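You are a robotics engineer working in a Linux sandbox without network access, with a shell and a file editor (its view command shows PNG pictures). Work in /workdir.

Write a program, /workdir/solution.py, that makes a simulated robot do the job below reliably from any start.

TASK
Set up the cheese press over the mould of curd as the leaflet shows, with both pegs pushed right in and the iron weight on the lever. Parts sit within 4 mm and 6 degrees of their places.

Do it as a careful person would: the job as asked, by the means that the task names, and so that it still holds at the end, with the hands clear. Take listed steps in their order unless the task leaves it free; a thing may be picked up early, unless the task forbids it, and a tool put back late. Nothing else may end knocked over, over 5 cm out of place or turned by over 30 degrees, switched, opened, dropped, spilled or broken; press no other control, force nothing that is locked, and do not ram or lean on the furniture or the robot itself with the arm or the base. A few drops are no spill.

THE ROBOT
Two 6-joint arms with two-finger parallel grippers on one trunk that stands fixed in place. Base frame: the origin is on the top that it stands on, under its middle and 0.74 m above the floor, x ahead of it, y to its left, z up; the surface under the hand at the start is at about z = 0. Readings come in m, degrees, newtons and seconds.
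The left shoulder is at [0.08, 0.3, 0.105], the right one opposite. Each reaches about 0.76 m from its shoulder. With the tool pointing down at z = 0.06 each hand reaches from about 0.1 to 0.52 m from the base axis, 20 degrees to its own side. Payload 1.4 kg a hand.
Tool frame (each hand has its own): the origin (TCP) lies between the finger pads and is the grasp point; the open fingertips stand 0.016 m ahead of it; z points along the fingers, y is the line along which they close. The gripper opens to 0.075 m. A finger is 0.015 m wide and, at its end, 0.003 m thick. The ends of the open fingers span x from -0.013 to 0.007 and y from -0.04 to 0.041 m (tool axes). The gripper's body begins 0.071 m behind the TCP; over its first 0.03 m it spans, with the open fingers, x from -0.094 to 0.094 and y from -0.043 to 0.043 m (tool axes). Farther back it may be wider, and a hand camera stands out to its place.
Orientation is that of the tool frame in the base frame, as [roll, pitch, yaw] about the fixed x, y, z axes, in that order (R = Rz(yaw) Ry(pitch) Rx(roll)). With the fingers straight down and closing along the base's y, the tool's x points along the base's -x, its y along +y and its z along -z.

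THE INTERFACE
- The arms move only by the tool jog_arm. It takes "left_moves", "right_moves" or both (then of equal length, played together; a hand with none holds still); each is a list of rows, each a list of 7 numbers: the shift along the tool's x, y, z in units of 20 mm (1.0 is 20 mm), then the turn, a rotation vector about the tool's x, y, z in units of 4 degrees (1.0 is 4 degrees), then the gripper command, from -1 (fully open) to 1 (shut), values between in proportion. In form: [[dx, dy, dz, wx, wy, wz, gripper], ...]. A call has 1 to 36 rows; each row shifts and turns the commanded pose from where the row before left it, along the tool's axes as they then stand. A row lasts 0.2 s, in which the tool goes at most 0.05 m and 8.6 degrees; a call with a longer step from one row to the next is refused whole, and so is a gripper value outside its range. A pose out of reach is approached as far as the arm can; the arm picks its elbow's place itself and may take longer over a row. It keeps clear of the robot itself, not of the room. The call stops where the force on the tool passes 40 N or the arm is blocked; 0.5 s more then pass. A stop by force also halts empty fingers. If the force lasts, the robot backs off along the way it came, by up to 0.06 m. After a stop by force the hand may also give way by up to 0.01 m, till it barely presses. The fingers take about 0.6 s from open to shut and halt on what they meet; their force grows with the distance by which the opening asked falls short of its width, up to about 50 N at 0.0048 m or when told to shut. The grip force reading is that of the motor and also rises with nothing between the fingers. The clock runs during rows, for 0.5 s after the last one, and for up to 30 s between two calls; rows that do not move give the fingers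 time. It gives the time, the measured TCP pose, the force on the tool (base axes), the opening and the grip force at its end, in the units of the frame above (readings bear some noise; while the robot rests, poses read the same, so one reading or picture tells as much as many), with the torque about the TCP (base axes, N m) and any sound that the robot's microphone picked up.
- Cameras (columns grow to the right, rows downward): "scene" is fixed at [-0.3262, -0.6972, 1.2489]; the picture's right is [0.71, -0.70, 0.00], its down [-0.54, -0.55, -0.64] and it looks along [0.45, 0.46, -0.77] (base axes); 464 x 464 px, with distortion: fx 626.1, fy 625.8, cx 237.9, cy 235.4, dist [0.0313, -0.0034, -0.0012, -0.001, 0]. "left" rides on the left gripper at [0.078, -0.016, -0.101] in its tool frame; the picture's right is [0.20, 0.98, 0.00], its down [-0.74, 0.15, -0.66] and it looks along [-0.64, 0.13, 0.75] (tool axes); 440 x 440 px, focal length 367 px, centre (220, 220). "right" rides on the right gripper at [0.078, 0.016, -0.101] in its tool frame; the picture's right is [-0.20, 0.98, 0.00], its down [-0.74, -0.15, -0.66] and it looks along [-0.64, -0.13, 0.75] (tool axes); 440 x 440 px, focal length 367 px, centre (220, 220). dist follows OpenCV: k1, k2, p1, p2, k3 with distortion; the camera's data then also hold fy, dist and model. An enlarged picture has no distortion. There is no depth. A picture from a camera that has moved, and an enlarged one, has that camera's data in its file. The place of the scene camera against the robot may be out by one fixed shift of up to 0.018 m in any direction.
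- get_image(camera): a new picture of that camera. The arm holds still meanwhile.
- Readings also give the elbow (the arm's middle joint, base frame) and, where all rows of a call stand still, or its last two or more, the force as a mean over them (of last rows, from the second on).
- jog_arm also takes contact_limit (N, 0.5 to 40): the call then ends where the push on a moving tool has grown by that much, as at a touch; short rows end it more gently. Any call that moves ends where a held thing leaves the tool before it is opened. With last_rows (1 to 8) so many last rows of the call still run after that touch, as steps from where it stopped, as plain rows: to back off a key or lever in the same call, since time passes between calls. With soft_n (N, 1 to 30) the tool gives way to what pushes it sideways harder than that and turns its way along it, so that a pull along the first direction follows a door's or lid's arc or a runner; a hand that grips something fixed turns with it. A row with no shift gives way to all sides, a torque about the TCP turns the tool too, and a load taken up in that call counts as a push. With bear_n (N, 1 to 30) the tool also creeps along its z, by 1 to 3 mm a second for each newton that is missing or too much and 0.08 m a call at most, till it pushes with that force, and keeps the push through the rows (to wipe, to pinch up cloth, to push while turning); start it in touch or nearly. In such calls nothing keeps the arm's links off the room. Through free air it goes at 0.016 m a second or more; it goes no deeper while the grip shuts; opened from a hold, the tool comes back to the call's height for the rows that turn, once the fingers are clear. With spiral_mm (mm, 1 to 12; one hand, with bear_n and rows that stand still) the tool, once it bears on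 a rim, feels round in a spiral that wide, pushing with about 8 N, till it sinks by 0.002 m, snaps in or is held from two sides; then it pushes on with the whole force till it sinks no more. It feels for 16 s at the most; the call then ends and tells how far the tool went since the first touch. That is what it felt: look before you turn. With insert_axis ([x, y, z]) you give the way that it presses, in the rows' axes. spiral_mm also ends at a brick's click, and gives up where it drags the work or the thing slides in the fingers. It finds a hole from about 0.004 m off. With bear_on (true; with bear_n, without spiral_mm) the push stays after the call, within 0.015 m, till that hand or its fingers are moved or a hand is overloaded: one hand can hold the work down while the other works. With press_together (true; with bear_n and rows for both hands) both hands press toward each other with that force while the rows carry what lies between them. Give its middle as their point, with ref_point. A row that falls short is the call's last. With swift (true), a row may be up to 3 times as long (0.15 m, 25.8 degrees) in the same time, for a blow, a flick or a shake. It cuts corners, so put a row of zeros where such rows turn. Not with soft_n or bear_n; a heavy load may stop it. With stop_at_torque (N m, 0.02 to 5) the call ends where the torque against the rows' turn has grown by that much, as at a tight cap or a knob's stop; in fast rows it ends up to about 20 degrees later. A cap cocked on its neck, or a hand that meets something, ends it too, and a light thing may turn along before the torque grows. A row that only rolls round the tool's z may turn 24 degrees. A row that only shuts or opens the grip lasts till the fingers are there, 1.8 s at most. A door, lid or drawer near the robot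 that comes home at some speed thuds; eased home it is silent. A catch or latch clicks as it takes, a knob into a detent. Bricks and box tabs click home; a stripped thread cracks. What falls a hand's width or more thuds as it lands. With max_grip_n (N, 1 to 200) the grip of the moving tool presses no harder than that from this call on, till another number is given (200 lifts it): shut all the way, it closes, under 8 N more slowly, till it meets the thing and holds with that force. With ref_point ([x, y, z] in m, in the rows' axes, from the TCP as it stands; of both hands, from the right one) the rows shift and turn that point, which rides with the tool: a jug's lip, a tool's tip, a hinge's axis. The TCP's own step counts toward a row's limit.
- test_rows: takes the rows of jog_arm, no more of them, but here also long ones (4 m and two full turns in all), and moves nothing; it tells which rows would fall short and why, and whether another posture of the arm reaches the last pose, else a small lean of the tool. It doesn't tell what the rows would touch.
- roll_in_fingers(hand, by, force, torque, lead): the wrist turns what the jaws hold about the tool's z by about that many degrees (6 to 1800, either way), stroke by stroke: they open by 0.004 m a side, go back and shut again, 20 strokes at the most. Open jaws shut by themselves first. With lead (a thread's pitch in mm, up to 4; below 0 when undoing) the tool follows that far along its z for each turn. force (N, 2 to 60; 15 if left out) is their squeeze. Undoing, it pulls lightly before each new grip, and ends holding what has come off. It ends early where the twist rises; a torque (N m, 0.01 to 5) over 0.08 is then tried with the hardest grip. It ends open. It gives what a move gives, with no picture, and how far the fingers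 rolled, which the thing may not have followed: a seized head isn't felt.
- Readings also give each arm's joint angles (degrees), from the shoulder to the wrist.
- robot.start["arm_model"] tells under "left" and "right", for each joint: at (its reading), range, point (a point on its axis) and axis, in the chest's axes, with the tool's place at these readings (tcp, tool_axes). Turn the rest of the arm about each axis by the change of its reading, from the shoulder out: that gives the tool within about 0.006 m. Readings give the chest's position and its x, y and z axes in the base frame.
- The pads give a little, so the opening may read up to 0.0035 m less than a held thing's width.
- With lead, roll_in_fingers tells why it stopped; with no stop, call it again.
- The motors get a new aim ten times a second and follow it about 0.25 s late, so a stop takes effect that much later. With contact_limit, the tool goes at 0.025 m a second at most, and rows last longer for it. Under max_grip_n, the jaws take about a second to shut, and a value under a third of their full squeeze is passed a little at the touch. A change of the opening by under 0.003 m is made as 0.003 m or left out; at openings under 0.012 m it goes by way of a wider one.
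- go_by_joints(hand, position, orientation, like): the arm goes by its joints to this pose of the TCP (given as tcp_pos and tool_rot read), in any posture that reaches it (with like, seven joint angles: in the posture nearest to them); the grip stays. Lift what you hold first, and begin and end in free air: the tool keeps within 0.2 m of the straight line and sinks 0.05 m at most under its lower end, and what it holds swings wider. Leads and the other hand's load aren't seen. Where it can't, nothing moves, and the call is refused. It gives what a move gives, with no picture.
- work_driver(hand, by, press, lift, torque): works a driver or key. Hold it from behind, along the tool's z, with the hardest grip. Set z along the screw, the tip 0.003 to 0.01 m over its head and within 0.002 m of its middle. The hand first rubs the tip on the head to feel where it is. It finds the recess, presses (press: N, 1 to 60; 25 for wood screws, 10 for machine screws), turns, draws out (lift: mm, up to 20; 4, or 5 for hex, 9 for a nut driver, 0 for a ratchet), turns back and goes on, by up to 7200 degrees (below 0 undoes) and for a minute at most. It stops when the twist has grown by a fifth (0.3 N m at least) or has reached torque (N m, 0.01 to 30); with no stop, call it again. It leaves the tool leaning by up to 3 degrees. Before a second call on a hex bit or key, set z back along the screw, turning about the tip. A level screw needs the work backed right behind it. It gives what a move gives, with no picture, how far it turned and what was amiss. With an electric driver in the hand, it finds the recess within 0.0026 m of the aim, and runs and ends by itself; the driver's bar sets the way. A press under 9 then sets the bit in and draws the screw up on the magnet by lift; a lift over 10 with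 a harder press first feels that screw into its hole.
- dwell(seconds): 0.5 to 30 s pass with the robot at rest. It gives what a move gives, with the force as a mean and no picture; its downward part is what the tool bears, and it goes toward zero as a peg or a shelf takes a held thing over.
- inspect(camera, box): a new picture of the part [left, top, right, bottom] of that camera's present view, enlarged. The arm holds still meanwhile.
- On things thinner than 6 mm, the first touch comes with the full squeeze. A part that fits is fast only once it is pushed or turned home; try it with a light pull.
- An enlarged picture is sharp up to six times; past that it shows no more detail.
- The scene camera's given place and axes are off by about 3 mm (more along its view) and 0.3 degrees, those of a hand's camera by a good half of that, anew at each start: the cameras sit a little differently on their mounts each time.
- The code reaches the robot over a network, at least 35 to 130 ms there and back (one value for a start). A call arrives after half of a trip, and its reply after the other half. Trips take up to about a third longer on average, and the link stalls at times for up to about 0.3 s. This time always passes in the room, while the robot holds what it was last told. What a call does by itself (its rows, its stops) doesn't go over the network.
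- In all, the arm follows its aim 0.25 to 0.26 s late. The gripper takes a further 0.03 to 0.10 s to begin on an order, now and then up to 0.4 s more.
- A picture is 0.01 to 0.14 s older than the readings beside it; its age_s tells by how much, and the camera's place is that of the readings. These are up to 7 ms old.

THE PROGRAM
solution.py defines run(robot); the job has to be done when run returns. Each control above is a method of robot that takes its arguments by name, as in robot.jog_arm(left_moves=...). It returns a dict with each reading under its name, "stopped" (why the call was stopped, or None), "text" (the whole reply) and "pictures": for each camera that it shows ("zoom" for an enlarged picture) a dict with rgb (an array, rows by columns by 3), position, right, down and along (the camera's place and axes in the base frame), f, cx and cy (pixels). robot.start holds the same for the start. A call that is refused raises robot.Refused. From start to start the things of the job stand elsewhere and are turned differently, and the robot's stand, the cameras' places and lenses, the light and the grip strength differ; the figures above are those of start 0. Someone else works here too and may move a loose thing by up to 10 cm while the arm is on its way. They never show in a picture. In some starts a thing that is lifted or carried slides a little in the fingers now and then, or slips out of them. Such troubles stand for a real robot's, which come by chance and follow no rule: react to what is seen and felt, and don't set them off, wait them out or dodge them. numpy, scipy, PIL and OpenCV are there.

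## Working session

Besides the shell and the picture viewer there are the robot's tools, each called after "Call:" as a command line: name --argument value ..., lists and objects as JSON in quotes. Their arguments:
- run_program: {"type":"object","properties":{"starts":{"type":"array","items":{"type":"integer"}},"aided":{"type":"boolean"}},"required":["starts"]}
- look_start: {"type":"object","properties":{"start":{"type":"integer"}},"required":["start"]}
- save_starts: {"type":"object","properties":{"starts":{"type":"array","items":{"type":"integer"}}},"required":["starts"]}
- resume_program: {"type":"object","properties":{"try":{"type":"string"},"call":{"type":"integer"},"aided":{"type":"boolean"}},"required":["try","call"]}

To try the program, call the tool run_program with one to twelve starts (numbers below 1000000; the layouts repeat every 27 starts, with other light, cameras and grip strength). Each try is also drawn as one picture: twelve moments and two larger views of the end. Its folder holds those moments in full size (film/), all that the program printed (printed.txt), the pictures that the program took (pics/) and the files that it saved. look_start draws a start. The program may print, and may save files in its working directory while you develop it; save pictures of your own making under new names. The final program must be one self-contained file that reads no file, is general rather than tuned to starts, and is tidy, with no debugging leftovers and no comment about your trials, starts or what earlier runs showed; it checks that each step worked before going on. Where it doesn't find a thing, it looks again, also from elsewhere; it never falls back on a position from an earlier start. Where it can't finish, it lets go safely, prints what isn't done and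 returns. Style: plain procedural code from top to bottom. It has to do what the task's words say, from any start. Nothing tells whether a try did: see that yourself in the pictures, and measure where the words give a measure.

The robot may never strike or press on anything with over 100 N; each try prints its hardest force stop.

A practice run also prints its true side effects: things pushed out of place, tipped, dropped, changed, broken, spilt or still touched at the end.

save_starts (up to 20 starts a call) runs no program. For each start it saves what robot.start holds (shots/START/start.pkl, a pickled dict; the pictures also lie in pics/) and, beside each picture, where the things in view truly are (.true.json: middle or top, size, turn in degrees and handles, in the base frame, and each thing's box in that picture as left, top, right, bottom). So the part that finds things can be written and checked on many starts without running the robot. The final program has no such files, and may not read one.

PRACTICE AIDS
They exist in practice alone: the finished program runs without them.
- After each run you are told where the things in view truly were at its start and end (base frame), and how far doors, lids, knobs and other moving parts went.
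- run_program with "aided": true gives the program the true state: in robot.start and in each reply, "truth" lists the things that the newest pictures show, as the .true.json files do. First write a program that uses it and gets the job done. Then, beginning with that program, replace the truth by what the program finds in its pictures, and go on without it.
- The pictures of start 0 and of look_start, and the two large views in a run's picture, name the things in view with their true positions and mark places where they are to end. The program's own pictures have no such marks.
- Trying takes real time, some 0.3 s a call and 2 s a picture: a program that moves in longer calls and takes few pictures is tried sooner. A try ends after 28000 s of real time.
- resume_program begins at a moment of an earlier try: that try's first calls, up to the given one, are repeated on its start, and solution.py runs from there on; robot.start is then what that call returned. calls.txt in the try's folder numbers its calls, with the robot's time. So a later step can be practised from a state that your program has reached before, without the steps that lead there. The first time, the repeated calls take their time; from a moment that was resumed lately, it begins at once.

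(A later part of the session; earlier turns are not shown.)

```bash
cd /workdir; ls; wc -l src/*.py
```

```text
bak
dev
pics
runs
shots
solution.py
src
start0
survey.pkl
tools
v
   227 src/p1_geometry.py
    71 src/p2_shapes.py
   206 src/p3_paths.py
   239 src/p4_fitting.py
   311 src/p5_belief.py
   205 src/p6_motion.py
   333 src/p7_grasps.py
   191 src/p8_plans.py
   313 src/p8b_search.py
   444 src/p9_job.py
   122 src/pz_dev.py
  2662 total
```

```bash
cd /workdir; cat src/p8b_search.py
```

```text
# ---------------------------------------------------------------- searching pictures

# Lightness, red against blue and red against green, less the table's; and their spreads.
TONES = {"wood": ((0.05, 0.73, 0.35), (0.4, 0.16, 0.07)), "dark": ((-0.47, 0.48, 0.3), (0.3, 0.16, 0.09)),
         "pale": ((0.5, 0.52, 0.17), (0.4, 0.17, 0.08)), "white": ((0.7, 0.22, 0.06), (0.3, 0.24, 0.08)),
         "paper": ((0.85, 0.05, 0.02), (0.35, 0.15, 0.08)), "steel": ((0.4, 0.05, 0.02), (0.7, 0.1, 0.05)),
         "iron": ((-0.5, 0.06, 0.04), (0.3, 0.1, 0.06)), "red": ((0, 1.05, 1), (0.5, 0.4, 0.35)),
         "cream": ((0.6, 0.4, 0.11), (0.4, 0.17, 0.08)),
         "blue": ((0.1, -0.6, -0.23), (0.5, 0.25, 0.18))}


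# The most distinct things come first, and holders before what they hold.
SEARCH_ORDER = ("base", "mould", "leaflet", *POSTS, "peg block", "rack", "lever", "cradle", "rail",
                "dish", "follower", "weight", "ram", "long peg", "short peg")
TABLE_AREA = ((0.36, 0), (0.38, 0.9))
FOUND = 0.17


def rests(name):
    """The ways in which a thing can lie on a flat top, the usual one first; its middle is over
    the origin."""
    side, edge = spin(1, np.pi / 2), spin(0, np.pi / 2)
    turns = [np.eye(4)]
    if "post" in name:
        turns += [side, edge]
    elif name == "lever":
        turns += [spin(1, 2.3 * DEG), edge @ spin(2, 2.3 * DEG), inverse(edge) @ spin(2, -2.3 * DEG)]
    elif name in ("long peg", "short peg", "ram", "rail"):
        turns += [edge if name == "rail" else resting_pose(name)]
    poses = [moved(T, -np.r_[apply(T, MIDDLE[name])[:2], apply(T, CORNERS[name])[:, 2].min()]) for T in turns]
    if name == "lever":
        poses[0] = moved(poses[0], -0.0093 * UP)
    return poses


def pixel_grid(view, step):
    return np.mgrid[2:view["size"] - 2:step, 2:view["size"] - 2:step].reshape(2, -1).T


def tinted(w, view):
    """Adds to a view its tones less those of the table."""
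    camera, uv = where(w, CAMERAS[view["camera"]]), pixel_grid(view, 8)
    rays = rays_through(view, uv)
    depth, stuff, _ = cast(seen_from(camera, scenery(w, view["camera"])), rays)
    off_middle = np.linalg.norm(apply(camera, rays * depth[:, None]) - (0.35, 0, 0), axis=1)
    u, v = uv[np.argsort(off_middle + 9 * (stuff != "table"))[:sum(stuff == "table") * 2 // 3 + 1]].T
    table = np.median(view["tones"][v, u], 0)
    return dict(view, tints=view["tones"] - np.clip(table, (0, -0.1, -0.05), (9, 0.22, 0.11)))


def likeness(tints, name):
    """How well colours suit a thing; either post may be of either wood."""
    stuffs = ("wood", "dark") if name in POSTS else (SHAPES[name][0]["stuff"],)
    misses = [(((tints - TONES[stuff][0]) / TONES[stuff][1]) ** 2).sum(-1) for stuff in stuffs]
    return np.exp(-np.min(misses, 0) / 4)


def inner_points(name):
    balls = part_balls(name)[:len(part_balls(name)) if "peg" not in name else 3]
    return balls[np.linspace(0, len(balls) - 1, 16).astype(int), :3]


def candidates(w, view, name, poses, area):
    """Scores and poses of a thing that rests in one of these poses within an area (middle and
    half size); the best first, and no two alike."""
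    camera = where(w, CAMERAS[view["camera"]])
    back, inner, colour = inverse(camera), inner_points(name), likeness(view["tints"], name)
    known = seen_from(camera, scenery(w, view["camera"], name))
    grid = pixel_grid(view, 2)
    spread = 9 + int(view["f"] / 50)
    grid = grid[cv2.dilate(cv2.blur(colour, (3, 3)), np.ones((spread, spread)))[grid[:, 1], grid[:, 0]] > 0.5]
    rays, tiles = rays_through(view, grid), grid * 5 // view["size"] @ (1, 5)
    found = []
    for rest in poses:
        depth = (apply(rest, MIDDLE[name])[2] - camera[2, 3]) / np.minimum(rays @ camera[2, :3], -1e-3)
        places = apply(camera, rays * depth[:, None]) * [1, 1, 0]
        possible = (depth > 0.1) & (abs(places[:, :2] - area[0]) < area[1]).all(1)
        possible[possible] = depth[possible] < cast(known, rays[possible])[0]
        reach = np.linalg.norm(apply(rest, CORNERS[name])[:, :2], axis=1).max()
        for tile in np.unique(tiles[possible]):
            group = possible & (tiles == tile)
            centre, size = places[group].mean(0), reach * view["f"] / depth[group].mean()
            blur = 2 if size < 30 else 3 if size < 80 else 5
            offsets = (places[group] - centre)[::1 + blur // 2, None] @ camera[:3, :3]
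            count = 1 if name in ROUND and rest[2, 2] > 0.9 else int(max(2 * size / blur, 24))
            for heading in spin(2, np.arange(count) * 2 * np.pi / count):
                T = moved(heading @ rest, centre)
                uv = np.clip(pixels(view, apply(back @ T, inner) + offsets) + 0.5, 0, view["size"] - 1).astype(int)
                tint = colour[uv[..., 1], uv[..., 0]].mean(1)
                near = np.flatnonzero(tint > 0.3)
                marks = len(near) and edge_marks(view, name, back @ T, [("table", TABLE, back)], 30, True)
                if marks and len(marks["X"]) >= 12:
                    score = tint[near] * edge_support(view, marks, pixels(view, marks["X"] + offsets[near]), blur)
                    found.append((score.max(), moved(T, camera[:3, :3] @ offsets[near[score.argmax()], 0])))
    return sorted(found, key=lambda pair: -pair[0])


def unlike(found, name, count, far, turn):
    """The first few of the (score, pose) pairs that lie or are turned this far apart."""
    kept, middle = [], shift(*MIDDLE[name])
    for score, T in found:
        if len(kept) < count and all(np.greater(gap(T @ middle, U @ middle), (far, turn)).any() for U in kept):
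            kept.append(T)
    return kept


def draft(w):
    """A copy of what is known, to try a guess on."""
    return dict(w, frames=dict(w["frames"]), cov=w["cov"].copy(), errors=dict(w["errors"]))


def aimed(w, camera, name, T):
    """A draft in which a camera sees the middle of a thing where it would be at T."""
    w = draft(w)
    seen, slope, _ = relative(w, CAMERAS[camera], name)
    middle, wanted = (apply(U, MIDDLE[name]) for U in (seen, inverse(where(w, CAMERAS[camera])) @ T))
    rows = np.vstack([pixel_motion({"f": middle[2] / 0.004}, seen, middle[None])[0].T,
                      np.r_[0, 0, 0, T[2, :3]] / (6 * DEG)])
    correct(w, rows @ slope, (wanted * middle[2] / wanted[2] - middle) / 0.004, np.eye(3))
    return w


def supposing(w, camera, name, T):
    """A draft in which a thing is found anew at T."""
    w, about = draft(w), adjoint(pose(T[:3, :3].T))
    set_frame(w, name, "room", T, about @ doubt((200, 200, 0.7), (0.2, 0.2, 30)) @ about.T)
    return aimed(w, camera, name, T)


def weigh(w, view, name, wanted=0.7):
    """Fits a thing in a draft, and tells how well its edges and its colour agree with a view.
    It counts for less if less than the wanted share of its outline shows."""
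    fit = fit_in(w, view, name, 0)
    if not fit or fit["length"] < 150:
        return {"worth": 0}
    believe(w, view, name, fit)
    camera = where(w, CAMERAS[view["camera"]])
    others = seen_from(camera, scenery(w, view["camera"], name))
    T, uv = inverse(camera) @ where(w, name), pixel_grid(view, 5)
    shown, whole = ({key: value[marks["outline"]] for key, value in marks.items()} for marks in
                    (edge_marks(view, name, T, others, 100), edge_marks(view, name, T, [], 100, True)))
    _, stuff, owner = cast(others + [(name, SHAPES[name], T)], rays_through(view, uv))
    u, v = uv[(owner == name) & (stuff == SHAPES[name][0]["stuff"])].T
    if len(u) < 20 or len(shown["X"]) < 12:
        return {"worth": 0}
    support = edge_support(view, shown, pixels(view, shown["X"]), 2)
    tint = likeness(view["tints"][v, u], name).mean()
    share = shown["length"].sum() / whole["length"].sum()
    worth = (fit["quality"] - 0.1 * max(fit["surprise"] - 3.5, 0)) * max(support, 0) * tint * min(share / wanted, 1)
    dev_weigh(w, view, name, fit, worth, support, tint, share)  # DEV
    return {"worth": worth, "draft": w, "share": share, "tint": np.median(view["tints"][v, u], 0)}


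def best_of(guesses):
    return max(guesses, key=lambda guess: guess["worth"], default={"worth": 0})


def close_up(w, camera, name):
    """An enlarged view of where a thing is thought to be; None if it wouldn't show."""
    square = window(w, camera, name, CORNERS[name])
    if square and marks_due(w, camera, square, name)["length"].sum() > 150:
        return tinted(w, snap(w, camera, square))
    return None


def homes(w, name):
    """Drafts with a thing in each of the places that are made for it."""
    places = []
    if name == "cradle" and "lever" in w["frames"]:
        lever = where(w, "lever")
        heading = spin(2, np.arctan2(lever[1, 0], lever[0, 0]))
        places = [("room", shift(*lever[:2, 3]) @ heading, doubt((8, 1, 0.5), (0.2, 0.2, 1)))]
    elif name == "ram":
        places = [("rack", shift(x, 0, 0.004), doubt(1, 1.5)) for x in (0.07, 0, -0.07)]
    elif name in ("long peg", "short peg"):
        places = [("peg block", spin(2, turn) @ peg_seat(x, -45, 30), doubt((1, 1, 3), (2, 2, 0)))
                  for turn in (0, np.pi) for x in (-30, 30)]
    if name == w["step"]:
        anchor = SEATS[name][0]
        places.append((anchor, inverse(where(w, anchor)) @ seat_of(w, name), doubt(4, 2)))
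    drafts = []
    for parent, T, spread in places:
        if parent == "room" or parent in w["frames"]:
            drafts.append(draft(w))
            set_frame(drafts[-1], name, parent, T, spread)
    return drafts


def guesses(w, view, name):
    """Weighs the places where a thing may be in a view: its homes, the table, the base's top."""
    camera, poses = view["camera"], rests(name)
    for trial in homes(w, name):
        close = close_up(trial, camera, name)
        yield [weigh(trial, close, name, 0.15)] if close else []
    searches = [(poses[:1], TABLE_AREA), (poses[1:], TABLE_AREA)]
    if name in SEATS and "base" in w["frames"]:
        searches.append(([moved(T, 0.046 * UP) for T in poses], (where(w, "base")[:2, 3], 0.17)))
    for poses, area in searches:
        found = [pair for pair in candidates(w, view, name, poses, area) if pair[0] > 0.16]
        for T in unlike(found, name, 3, 0.04, np.inf):
            close, middle = close_up(supposing(w, camera, name, T), camera, name), apply(T, MIDDLE[name])
            near = candidates(w, close, name, poses, (middle[:2], 0.03)) if close else []
            yield [weigh(supposing(w, camera, name, U), close, name) for U in unlike(near, name, 4, 0.01, 0.3)]


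def accept(w, name, guess):
    w.update({key: guess["draft"][key] for key in ("frames", "cov", "errors")})
    w["tints"].setdefault(name, []).append(guess["tint"])


def find_in(w, camera, names):
    """Searches a camera's view for things; tells which were found."""
    view, found = tinted(w, snap(w, camera)), []
    for name in names:
        best = {"worth": 0}
        for some in guesses(w, view, name):
            best = best_of([best] + some)
            if best["worth"] > 1.5 * FOUND:
                break
        note(w, "find", camera, name, best["worth"], dev_error(best["draft"], name) if best["worth"] else "")  # DEV
        if best["worth"] > FOUND:
            accept(w, name, best)
            found.append(name)
    return found


def look_from_above(w, spots, middle, visited):
    """Takes a hand's camera high over the spot that is least like the visited ones."""
    spots = np.vstack([np.reshape(spots, (-1, 2)), w["rng"].uniform((0.1, -0.8), (0.65, 0.8), (300 * (not spots), 2))])
    costs = sum(np.exp(-((spots - spot) ** 2).sum(1) / 0.2 ** 2) for spot in visited)
    spot = spots[np.argmin(costs + ((spots - middle) ** 2).sum(1) / 0.7 ** 2)]
    visited.append(spot)
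    hand = "left" if spot[1] + w["rng"].normal(0, 0.08) > 0 else "right"
    hand = OTHER[hand] if w["held"][hand] else hand
    if not w["held"][OTHER[hand]]:
        park(w, OTHER[hand])
    w["opening"][hand] = OPEN
    overlook(w, hand, np.r_[spot, 0.04])
    for name in SEARCH_ORDER:
        if name in w["frames"] and name not in w["astray"] and not holder_of(w, name):
            confirm(w, hand, name)
    return hand


def forget(w, name):
    for other, (parent, _) in list(w["frames"].items()):
        if parent == name:
            forget(w, other)
    w["frames"].pop(name)
    w["tints"].pop(name)


def confirm(w, camera, name):
    """Checks a find from another side, and forgets a lone one that isn't there."""
    view, T = close_up(w, camera, name), where(w, name)
    if view is None:
        return
    middle, about = apply(T, MIDDLE[name]), adjoint(shift(*-MIDDLE[name]))[:3]
    blur = np.sqrt(np.trace(about @ relative(w, CAMERAS[camera], name)[2] @ about.T))
    drafts = [draft(w)]
    if blur > 0.012:
        found = candidates(w, view, name, [moved(T, -middle * [1, 1, 0])], (middle[:2], 2 * blur + 0.02))
        found = [(score, U) for score, U in found if gap(T, U)[1] < 12 * DEG and score > 0.16]
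        drafts = [aimed(w, camera, name, U) for U in unlike(found, name, 3, 0.015, np.inf)]
    for trial in drafts[:name == "base"]:
        drafts.append(draft(trial))
        rehang(drafts[-1], name, "room", doubt(1, 0.2), spin(2, np.pi))
    guess = best_of([weigh(trial, view, name, 0.5 if blur > 0.012 else 0.15) for trial in drafts])
    note(w, "confirm", camera, name, guess.get("worth"), blur / MM)  # DEV
    if guess["worth"] > FOUND * (1 if blur > 0.012 else 0.6):
        accept(w, name, guess)
    elif guess.get("share", 0) > 0.3 and guess["worth"] < 0.4 * FOUND and len(w["tints"][name]) < 2:
        forget(w, name)


def find_all(w):
    """Looks over the table till each thing has been seen from two sides."""
    find_in(w, "scene", SEARCH_ORDER)
    visited = []
    for attempt in range(16):
        unsure = [name for name in SEARCH_ORDER if len(w["tints"].get(name, ())) < 2]
        if not unsure:
            break
        spots = [where(w, name)[:2, 3] for name in unsure if name in w["frames"]]
        middle = (0.36, np.mean([T[1, 3] for _, T in things(w)] + [0]))
        hand = look_from_above(w, spots if len(spots) == len(unsure) or attempt % 2 == 0 else [], middle, visited)
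        for name in find_in(w, hand, [name for name in SEARCH_ORDER if name not in w["frames"]]):
            confirm(w, "scene", name)
    sideways = np.concatenate([apply(T, CORNERS[name])[:, 1] for name, T in things(w)] + [[0]])
    w["span"] = sideways.min(), sideways.max()
    if all(post in w["frames"] for post in POSTS):
        drilled, plain = (np.mean(w["tints"][post], 0) @ (1, 3, -3) for post in POSTS)
        note(w, "POSTS", drilled, plain)  # DEV
        if drilled > plain:
            for table in (w["frames"], w["block"]):
                table[POSTS[0]], table[POSTS[1]] = table[POSTS[1]], table[POSTS[0]]


def seek(w, name):
    """Looks for a thing that isn't where it was: from where the cameras are, then from above."""
    note(w, "SEEK", name)  # DEV
    if any(find_in(w, camera, [name]) for camera in (*HANDS, "scene")):
        return True
    for hand in HANDS:
        if not w["held"][hand]:
            rise(w, hand)
            park(w, hand)
    middle, visited = where(w, name)[:2, 3] if name in w["frames"] else (0.36, 0), []
    w["floor"] = TALLEST
    found = find_in(w, "scene", [name]) or any(
        find_in(w, look_from_above(w, [], middle, visited), [name]) for _ in range(12))
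    w["floor"] = 0.0
    return bool(found)
```

```bash
cd /workdir; cat src/p1_geometry.py src/p2_shapes.py src/p3_paths.py
```

```text
import itertools

import cv2
import numpy as np
from scipy import ndimage
from scipy.spatial.transform import Rotation

MM = 0.001
DEG = np.pi / 180
UP = np.array([0.0, 0.0, 1.0])
HANDS = ("left", "right")
OTHER = {"left": "right", "right": "left"}


# ---------------------------------------------------------------- poses

def pose(turn=np.eye(3), place=(0, 0, 0)):
    T = np.eye(4)
    T[:3, :3], T[:3, 3] = turn, place
    return T


def shift(x=0.0, y=0.0, z=0.0):
    return pose(place=(x, y, z))


def spin(axis, angle):
    """Turns about axis 0, 1 or 2, for one angle or an array of them."""
    i, j = (axis + 1) % 3, (axis + 2) % 3
    T = np.zeros(np.shape(angle) + (4, 4))
    T[..., axis, axis] = T[..., 3, 3] = 1
    T[..., i, i] = T[..., j, j] = np.cos(angle)
    T[..., j, i] = np.sin(angle)
    T[..., i, j] = -T[..., j, i]
    return T


def inverse(T):
    back = np.array(T)
    back[..., :3, :3] = np.swapaxes(T[..., :3, :3], -1, -2)
    back[..., :3, 3:] = -back[..., :3, :3] @ T[..., :3, 3:]
    return back


def moved(T, by):
    """The pose or poses T, shifted along the room's axes."""
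    return T + np.insert(by, 3, 0, -1)[..., None] * [0, 0, 0, 1]


def apply(T, points):
    return np.asarray(points) @ T[:3, :3].T + T[:3, 3]


def unit(v):
    v = np.asarray(v, float)
    return v / np.maximum(np.linalg.norm(v, axis=-1, keepdims=True), 1e-12)


def axes(z, y, place=(0, 0, 0)):
    """The frame with this z axis and its y axis nearest to the given one."""
    z = unit(z)
    y = unit(y - z * np.dot(y, z))
    return pose(np.stack([np.cross(y, z), y, z], 1), place)


def from_twist(t):
    return pose(Rotation.from_rotvec(t[3:]).as_matrix(), t[:3])


def to_twist(T):
    return np.r_[T[:3, 3], Rotation.from_matrix(T[:3, :3]).as_rotvec()]


def adjoint(T):
    A = np.kron(np.eye(2), T[:3, :3])
    A[:3, 3:] = np.cross(T[:3, 3], T[:3, :3].T).T
    return A


def gap(A, B):
    """The distance and the angle between two poses."""
    t = to_twist(inverse(A) @ B)
    return np.linalg.norm(t[:3]), np.linalg.norm(t[3:])


def between(A, B, share):
    return A @ from_twist(share * to_twist(inverse(A) @ B))


# ---------------------------------------------------------------- the arms

SIDE = {"left": 1.0, "right": -1.0}
UPPER_ARM, FOREARM, WRIST = 0.264, 0.25225, 0.074
CRANK = 13.76 * DEG
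TOOL = np.array([0.044, 0.0, 0.1663])
LOW = np.array([-148, -88, 24, -88, 2, -118]) * DEG
HIGH = np.array([173, 118, 175, 88, 178, 118]) * DEG
OPEN = 0.075
STIFFNESS = np.array([80, 80, 80, 10, 10, 10])
FRICTION = np.array([0.17, 0.28, 0.4, 0.3, 0.4, 0.33]) * DEG


def shoulder(hand):
    return np.array([0.06, 0.3 * SIDE[hand], 0.105])


def links(hand, q):
    """The frames of the six links and of the tool, for one posture or many."""
    s = SIDE[hand]
    q = np.moveaxis(np.asarray(q), -1, 0)
    steps = (shift(*shoulder(hand)) @ spin(2, -s * q[0]),
             shift(x=0.02) @ spin(1, q[1]),
             shift(z=UPPER_ARM) @ spin(1, q[2]),
             shift(-FOREARM * np.sin(CRANK), 0, FOREARM * np.cos(CRANK)) @ spin(1, q[3]),
             shift(z=WRIST) @ spin(0, -s * (q[4] - np.pi / 2)),
             spin(2, -s * q[5]),
             shift(*TOOL))
    return list(itertools.accumulate(steps, np.matmul))


def tool_pose(hand, q):
    return links(hand, q)[-1]


def joints_for(hand, T):
    """Joint angles for one tool pose or many; NaN where it is out of reach."""
    s = SIDE[hand]
    x, y, z = np.moveaxis(T[..., :3, 3] - T[..., :3, :3] @ TOOL - shoulder(hand), -1, 0)
    bearing = np.arctan2(y, x)
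    L = spin(2, -bearing) @ T
    pitch = (np.arctan2(L[..., 0, 2], L[..., 2, 2]) + 1.0) % (2 * np.pi) - 1.0
    L = spin(1, -pitch) @ L
    swing = np.arctan2(-L[..., 1, 2], L[..., 2, 2])
    L = spin(0, -swing) @ L
    roll = np.arctan2(L[..., 1, 0], L[..., 0, 0])
    out = np.hypot(x, y) - 0.02 - WRIST * np.sin(pitch)
    up = z - WRIST * np.cos(pitch)
    c = (out ** 2 + up ** 2 - UPPER_ARM ** 2 - FOREARM ** 2) / (2 * UPPER_ARM * FOREARM)
    bend = np.arccos(np.where((abs(c) <= 1) & (np.hypot(x, y) > 0.05), c, np.nan))
    lean = np.arctan2(out, up) - np.arctan2(FOREARM * np.sin(bend), UPPER_ARM + FOREARM * c)
    elbow = bend + CRANK
    return np.stack([-s * bearing, lean, elbow, pitch - lean - elbow,
                     np.pi / 2 - s * swing, -s * roll], -1)


def joint_lines(hand, frames):
    """The directions of the six joints' axes and a point on each."""
    s = SIDE[hand]
    ways = [sign * F[..., :3, axis] for F, axis, sign in
            zip(frames, (2, 1, 1, 1, 0, 2), (-s, 1, 1, 1, -s, -s))]
    return np.stack(ways, -2), np.stack([F[..., :3, 3] for F in frames[:6]], -2)


def torques(hand, frames, point, force):
    """The joint torques of a force (room axes) at a point (tool axes)."""
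    ways, pivots = joint_lines(hand, frames)
    at = frames[-1][..., :3, :] @ np.r_[point, 1]
    return (np.cross(at[..., None, :] - pivots, force) * ways).sum(-1)


def joint_room(q):
    """How far the joints are from their nearest end."""
    return np.nan_to_num(np.minimum(q - LOW, HIGH - q).min(-1), nan=-1.0)


# ---------------------------------------------------------------- convex solids

def loft(rings, stuff=None, cuts=(), at=np.eye(4), smooth=False):
    """A convex solid through a stack of outlines, less the solids in cuts."""
    V = apply(at, np.array(rings, float) * MM)
    nxt = np.roll(V, -1, 1)
    sides = unit(np.cross(nxt[1:] - V[:-1], V[1:] - nxt[:-1]))
    caps = unit(np.cross(V[[0, -1]], nxt[[0, -1]]).sum(1)) * [[-1], [1]]
    normals = np.vstack([sides.reshape(-1, 3), caps])
    anchors = np.vstack([V[:-1].reshape(-1, 3), V[[0, -1], 0]])
    faces = np.concatenate([np.broadcast_to(caps[0], V[:1].shape), sides,
                            np.broadcast_to(caps[1], V[:1].shape)])
    around = np.stack([V, nxt, faces[:-1], faces[1:]], 2).reshape(-1, 4, 3)
    along = np.stack([V[:-1], V[1:], np.roll(sides, 1, 1), sides], 2).reshape(-1, 4, 3)
    own = np.reshape(rings, (-1, 3)) * MM
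    low, high = own.min(0), own.max(0)
    frame = at @ shift(*(low + high) / 2)
    return {"normals": normals, "offsets": (normals * anchors).sum(1), "stuff": stuff,
            "edges": np.vstack([around, along]), "cuts": cuts, "corners": V.reshape(-1, 3),
            "frame": frame, "middle": frame[:3, 3], "half": (high - low) / 2, "round": smooth}


def block(x, y, levels, *rest, **more):
    """A stack of rectangles (z, length, width) about (x, y); all in mm."""
    signs = ((-1, -1), (1, -1), (1, 1), (-1, 1))
    return loft([[(x + i * a / 2, y + j * b / 2, z) for i, j in signs] for z, a, b in levels],
                *rest, **more)


def box(x, y, z0, z1, length, width, *rest, **more):
    return block(x, y, [(z0, length, width), (z1, length, width)], *rest, **more)


def lathe(x, y, levels, *rest, **more):
    """A stack of circles (z, diameter) about (x, y); all in mm."""
    count = 40 if levels[0][1] > 40 else 16
    turn = np.arange(count) * 2 * np.pi / count
    scale = 1 / (1 + np.cos(np.pi / count))
    return loft([[(x + d * scale * np.cos(a), y + d * scale * np.sin(a), z) for a in turn]
                 for z, d in levels], *rest, smooth=True, **more)


def bore(x, z, length, diameter):
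    """A round hole along y."""
    return lathe(0, 0, [(-length / 2, diameter), (length / 2, diameter)],
                 at=shift(x * MM, 0, z * MM) @ spin(0, -np.pi / 2))


def crossing(solid, origin, rays):
    """Where rays from one origin enter and leave a convex solid."""
    slope = rays @ solid["normals"].T
    slope[abs(slope) < 1e-12] = 1e-12
    t = (solid["offsets"] - solid["normals"] @ origin) / slope
    return np.where(slope < 0, t, -np.inf).max(1), np.where(slope > 0, t, np.inf).min(1)


def first_hit(solid, origin, rays):
    enter, leave = crossing(solid, origin, rays)
    for cut in solid["cuts"]:
        a, b = crossing(cut, origin, rays)
        enter = np.where((a < enter + 1e-5) & (b > enter), b, enter)
    return np.where((enter < leave - 1e-5) & (enter > 0), enter, np.inf)
# ---------------------------------------------------------------- the things, in mm

def post_solids(stuff, slot, drilled):
    low = [bore(0, 14.2, 23.8, 8.8)] if drilled else []
    high = [bore(0, 216.1, 29.7, 8.8)] if drilled else []
    tines = [block(0, y, [(slot, 23.7, 8.4), (234.2, 23.7, 8.4), (238, 19, 3.6)], stuff, high)
             for y in (-10.65, 10.65)]
    return [block(0, 0, [(0, 15.9, 19.9), (3, 19.8, 23.8), (29.3, 19.8, 23.8)], stuff, low),
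            box(0, 0, 29.3, 148.2, 29.4, 35.5, stuff),
            box(0, 0, 148.2, slot, 23.7, 29.7, stuff)] + tines


def peg_solids(stuff, length):
    return [lathe(0, 0, [(-23.5, 14.8), (-20.8, 17.9), (-1.7, 17.9), (0, 14.9)], stuff),
            lathe(0, 0, [(0, 7.9), (length - 7, 7.9), (length, 2.9)], "brass")]


def cup_solids(stuff, levels, floor, inside):
    return [lathe(0, 0, levels, stuff, [lathe(0, 0, [(floor, inside), (levels[-1][0], inside)])])]


def pairs(a, b):
    return list(itertools.product((-a, a), (-b, b)))


SHAPES = {
    "base": [box(0, 0, 16, 46, 340, 112, "wood",
                 [box(x, 0, 16, 46, 20, 24) for x in (-130, 20)] + [bore(-130, 31, 112, 8.8)])]
    + [box(x, 0, 0, 16, 24, 132, "wood") for x in (-158, 158)]
    + [lathe(x - 55, y, [(46, 7.8), (50, 7.8), (53, 4)], "brass") for x, y in pairs(40.4, 40.4)],
    "dish": cup_solids("steel", [(0, 100), (2, 104), (18, 104)], 4, 96.7),
    "mould": cup_solids("white", [(0, 83), (72.1, 83)], 47.2, 77.3),
    "follower": [lathe(0, 0, [(0, 68.6), (2.9, 73), (13.9, 73)], "cream"),
                 lathe(0, 0, [(13.9, 29.5), (36.5, 29.5), (38, 26.5)], "cream")],
    "drilled post": post_solids("dark", 205, True),
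    "plain post": post_solids("wood", 199, False),
    "long peg": peg_solids("red", 80.5),
    "rail": [box(0, 0, 0, 15.6, 204, 48, "wood",
                 [box(x, 0, 0, 15.6, 25, 31) for x in (-75, 75)] + [box(0, 0, 0, 15.6, 19, 19)])],
    "ram": [block(0, 0, [(0, 14, 14), (3, 18.1, 18.1), (83, 18.1, 18.1), (86, 14, 14)], "pale")],
    "lever": [box(0, 0, 11.3, 33, 313.2, 11.9, "wood", [bore(-131.6, 22.3, 11.9, 8.8)]),
              box(-150.6, 0, -1, 11.3, 12, 11.9, "wood"),
              lathe(138.8, 0, [(33, 36), (36.1, 36)], "brass"),
              lathe(138.8, 0, [(36.1, 7.8), (58.7, 7.8), (62.2, 3.4)], "brass")],
    "short peg": peg_solids("blue", 38.5),
    "weight": cup_solids("iron", [(0, 50), (33, 50)], 0, 13),
    "rack": [box(0, 0, 0, 34.3, 190, 50, "pale",
                 [box(70, 0, 4, 34.3, 20, 20)] + [box(x, 0, 4, 34.3, 22, 26) for x in (0, -70)])],
    "peg block": [box(0, 0, 0, 44.3, 99.6, 89.6, "pale")],
    "cradle": [box(0, 0, 0, 3, 240, 36, "pale")]
    + [box(x, y, 3, 26.2, 20, 11, "pale") for x, y in pairs(110, 12.6)],
    "leaflet": [loft([[(-211, y - 2, z), (211, y - 2, z), (211, y + 2, z), (-211, y + 2, z)]
                      for y, z in ((-94, 0), (57, 262))], "paper")],
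}


def cup_outline(floor, height, diameter):
    wall = [box(diameter / 2 - 2, 0, 0, height, 4, diameter / 5, at=spin(2, a))
            for a in np.arange(16) * np.pi / 8]
    return [lathe(0, 0, [(0, diameter), (floor, diameter)])] + wall


BASE_OUTLINE = ([box(-81.5, 0, 16, 46, 177, 112), box(101.5, 0, 16, 46, 137, 112)]
                + [box(20, y, 16, 46, 26, 42) for y in (-35, 35)] + SHAPES["base"][1:])
OUTLINES = dict(SHAPES, base=BASE_OUTLINE, dish=cup_outline(4, 18, 104),
                mould=cup_outline(48, 72, 83),
                leaflet=[box(0, 15 * k, 53 * k, 53 * k + 53, 422, 193 - 30 * k) for k in range(5)])
CORNERS = {name: np.vstack([s["corners"] for s in solids]) for name, solids in SHAPES.items()}
MIDDLE = {name: (c.min(0) + c.max(0)) / 2 for name, c in CORNERS.items()}
ROUND = ("dish", "mould", "follower", "weight", "long peg", "short peg")
UPRIGHT = ("dish", "mould", "follower", "weight", "base")
# ---------------------------------------------------------------- keeping clear

def row_of_balls(a, b, count):
    return np.linspace(a, b, count) * MM


FINGER_BALLS = np.array([(0, 1.5, 12, 4), (2, 3, 2, 5), (-9, 3, 1, 5), (1, 4, -10, 6),
                         (-12, 4, -11, 7), (-23, 4, -13, 6), (-1, 6, -24, 8), (-18, 6, -25, 9),
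                         (-36, 6, -27, 8), (-4, 10, -42, 12), (-28, 10, -42, 12),
                         (-52, 10, -44, 12), (-4, 11, -60, 13), (-30, 11, -60, 13),
                         (-58, 11, -58, 13), (-82, 11, -58, 14)]) * MM
LINK_BALLS = {1: row_of_balls((0, 0, 40, 45), (0, 0, 264, 50), 6),
              2: row_of_balls((-55, 0, 10, 45), (-60, 0, 245, 42), 7),
              3: np.array([(-40, 0, 35, 42), (-62, 0, 74, 40), (0, 0, 45, 38)]) * MM}
TRUNK_BALLS = np.vstack([row_of_balls((0, 0, 30, 60), (-150, 0, 520, 40), 9),
                         row_of_balls((-150, 0, 580, 40), (-100, 0, 800, 80), 4)])
WALL, TALLEST, BORDER = 0.73, 0.25, 0.22
LEVERS = np.array([0.5, 0.5, 0.4, 0.3, 0.25, 0.15])


def hand_balls(hand, opening):
    """Balls (x, y, z, radius) that fill the gripper, in the tool's frame; fingers first."""
    finger = FINGER_BALLS + [0, opening / 2, 0, 0]
    body = [(x, y, -70, 15) for x in (-80, -56, -32, -8) for y in (-30, 0, 30)]
    camera = [(85, -17 * SIDE[hand], -109, 20), (-84, 0, -92, 16)]
    return np.vstack([np.stack([finger, finger * [1, -1, 1, 1]], 1).reshape(-1, 4),
                      np.array(body + camera) * MM,
                      row_of_balls((-44, 0, -95, 32), (-44, 0, -170, 34), 4),
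                      row_of_balls((0, -6 * SIDE[hand], -112, 10),
                                   (60, -14 * SIDE[hand], -112, 10), 4)])


def closing_balls(hand, opening, width):
    """The open gripper, and the ends of its fingers when they have closed."""
    return np.vstack([hand_balls(hand, opening), hand_balls(hand, width)[:18]])


# The nearer to the fingertips, the less room a ball of the hand needs at a grasp.
NIMBLE = np.repeat([4.0, 2.0, 1.0, 4.0, 2.0], [6, 12, 36, 6, 12])


def part_balls(name):
    balls = []
    for solid in SHAPES[name]:
        half = solid["half"]
        radius = np.clip(half.min(), 0.004, 0.018 if solid["round"] else 0.012)
        grid = np.array(list(itertools.product(*[
            np.linspace(-h, h, int(np.ceil(h / radius / 0.9)) + 1)
            for h in np.maximum(half - radius, 0)])))
        if solid["round"] and half[0] > radius:
            reach = np.maximum(np.hypot(grid[:, 0], grid[:, 1]), half[0] - radius)
            grid[:, :2] *= ((half[0] - radius) / reach)[:, None]
        balls.append(np.c_[grid + solid["middle"], np.full(len(grid), radius)])
    return np.vstack(balls)


def placed(frames, balls):
    centres = balls[..., :3] @ np.swapaxes(frames[..., :3, :3], -1, -2) + frames[..., None, :3, 3]
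    return np.concatenate([centres, np.broadcast_to(balls[..., 3:], centres[..., :1].shape)], -1)


def arm_balls(frames):
    return np.concatenate([placed(frames[k], LINK_BALLS[k]) for k in LINK_BALLS], -2)


def stand_balls(hand):
    y = 300 * SIDE[hand]
    return np.vstack([row_of_balls((60, y - 66, 15, 58), (60, y + 66, 15, 58), 5),
                      row_of_balls((64, y, 60, 55), (69, y, 105, 60), 2)])


def obstacles(things):
    """Boxes and upright cylinders round the solids of the (name, pose) pairs."""
    solids = [(solid, T) for name, T in things for solid in OUTLINES[name]]
    frames = [inverse(T @ solid["frame"])[:3] for solid, T in solids]
    return frames, [solid["half"] for solid, _ in solids], [solid["round"] for solid, _ in solids]


def room_to_things(balls, boxes, nimble=1.0):
    """The least distance from each set of balls to the obstacles, up to 0.1 m."""
    least = np.full(len(balls), 0.1)
    low = (balls[..., :3] - balls[..., 3:]).min(1)
    high = (balls[..., :3] + balls[..., 3:]).max(1)
    for frame, half, is_round in zip(*boxes):
        middle, extent = -frame[:, :3].T @ frame[:, 3], abs(frame[:, :3].T) @ half
        apart = np.maximum(low - middle - extent, middle - extent - high).max(1)
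        near = apart < np.minimum(least, 0.06)
        if near.any():
            p = abs(balls[near, :, :3] @ frame[:, :3].T + frame[:, 3])
            if is_round:
                p[..., 0], p[..., 1] = np.hypot(p[..., 0], p[..., 1]), 0
            p = np.maximum(p - half, 0)
            distance = np.sqrt(np.einsum("ijk,ijk->ij", p, p)) - balls[near, :, 3]
            least[near] = np.minimum(least[near], (distance * nimble).min(1))
    return least


def room_between(a, b):
    """The least distance between two sets of balls."""
    square = ((a[..., :3] ** 2).sum(-1)[..., None] + (b[..., :3] ** 2).sum(-1)[..., None, :]
              - 2 * a[..., :3] @ np.swapaxes(b[..., :3], -1, -2))
    return (np.sqrt(abs(square)) - a[..., 3:] - b[..., None, :, 3]).min((-1, -2))


def body_balls(w, hand, q):
    """The balls of an arm, its hand and what it holds."""
    T, frames = arm_pose(w, hand, q)
    return np.concatenate([arm_balls(frames), placed(T, laden_balls(w, hand))], -2)


def laden_balls(w, hand):
    balls, name = hand_balls(hand, w["opening"][hand]), w["held"][hand]
    if name and w["frames"][name][0] == hand:
        return np.vstack([balls, placed(w["frames"][name][1], part_balls(name))])
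    return balls


def space_for(w, hand, *but, alone=False):
    """What a hand has to keep clear of; alone leaves out the other arm."""
    other = OTHER[hand]
    robot = [TRUNK_BALLS, stand_balls(other)]
    if not alone:
        robot.append(body_balls(w, other, w["q"][other]))
    return {"w": w, "hand": hand, "balls": laden_balls(w, hand), "robot": np.vstack(robot),
            "boxes": obstacles(things(w, w["held"][hand], *but)), "nimble": 1.0}


def room(space, q):
    """The free distance round the arm, its hand and its load, for many postures."""
    w, hand = space["w"], space["hand"]
    T, frames = arm_pose(w, hand, np.nan_to_num(q))
    arm, tool = arm_balls(frames), placed(T @ w["frames"][hand][1], space["balls"])
    robot = np.minimum.reduce([room_between(tool, space["robot"]) - 0.005,
                               room_between(arm[:, 2:], space["robot"]) - 0.005,
                               room_between(tool, stand_balls(hand)),
                               room_between(tool, arm[:, :9])])
    floor = ((tool[..., 2] - tool[..., 3]) * space["nimble"]).min(1)
    wall = WALL - (tool[..., 0] + tool[..., 3]).max(1)
    inside = np.minimum(tool[..., 1] - w["span"][0], w["span"][1] - tool[..., 1]) + BORDER
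    wall = np.minimum(wall, (np.maximum(inside, tool[..., 2] - TALLEST) - tool[..., 3]).min(1))
    floor = np.minimum(floor, (arm[:, 6:, 2] - arm[:, 6:, 3]).min(1)) - w["floor"]
    return np.minimum.reduce([room_to_things(tool, space["boxes"], space["nimble"]), robot, floor,
                              wall, room_to_things(arm, space["boxes"]) - 0.005])


def fine_steps(a, b, step):
    count = int(np.linalg.norm((b - a) * LEVERS) / step) + 2
    return np.linspace(a, b, count)


def find_path(space, start, goal, wanted, upright=None):
    """A list of postures from start to goal that keeps clear, or None."""
    hand, rng = space["hand"], space["w"]["rng"]
    ends = np.array([start, goal])
    at_ends = room(space, ends)

    def passable(a, b):
        q = fine_steps(a, b, 0.018)
        away = np.linalg.norm((q[:, None] - ends) * LEVERS, axis=2)
        need = np.minimum(wanted, (at_ends - 0.002 + 0.2 * away).min(1))
        T = tool_pose(hand, q)
        good = abs(np.nan_to_num(joints_for(hand, T), nan=9) - q).max(1) < 0.01
        if upright is not None:
            good &= (T[:, :3, :3] @ upright)[:, 2] > np.cos(20 * DEG)
        return good.all() and (room(space, q) >= need).all()

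    def sample(attempt):
        if attempt % 4 == 3 and upright is None:
            return rng.uniform(LOW, HIGH) * [0.7, 0.8, 1, 1, 1, 1]
        tree = trees[rng.integers(2)]
        q = tree[rng.integers(len(tree))][0]
        toward = ends[rng.integers(2)] - q
        q = q + rng.uniform() ** 2 * toward + rng.normal(0, 0.25 * rng.uniform(), 6)
        T = moved(tool_pose(hand, q), rng.uniform(0, 0.15) * UP)
        if upright is not None:
            T[:3, :3] = Rotation.from_rotvec(np.cross(T[:3, :3] @ upright, UP)).as_matrix() @ T[:3, :3]
        higher = joints_for(hand, T)
        return q if np.isnan(higher).any() else higher

    path = [start, goal] if passable(start, goal) else None
    trees = [[(start, None)], [(goal, None)]]
    for attempt in range(0 if path else 400):
        q = np.clip(sample(attempt), LOW + 0.06, HIGH - 0.06)
        if room(space, q[None])[0] < wanted / 2:
            continue
        joined = []
        for tree in trees:
            nodes = np.array([node for node, _ in tree])
            for k in np.argsort(np.linalg.norm((nodes - q) * LEVERS, axis=1))[:2]:
                if passable(nodes[k], q):
                    tree.append((q, tree[k]))
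                    joined.append(tree[-1])
                    break
        if len(joined) == 2:
            halves = [[], []]
            for half, node in zip(halves, joined):
                while node:
                    half.append(node[0])
                    node = node[1]
            path = halves[0][::-1] + halves[1][1:]
            break
    for _ in range(12 if path and len(path) > 2 else 0):
        i, j = sorted(rng.choice(len(path), 2, replace=False))
        if j > i + 1 and passable(path[i], path[j]):
            path = path[:i + 1] + path[j:]
    return path
```

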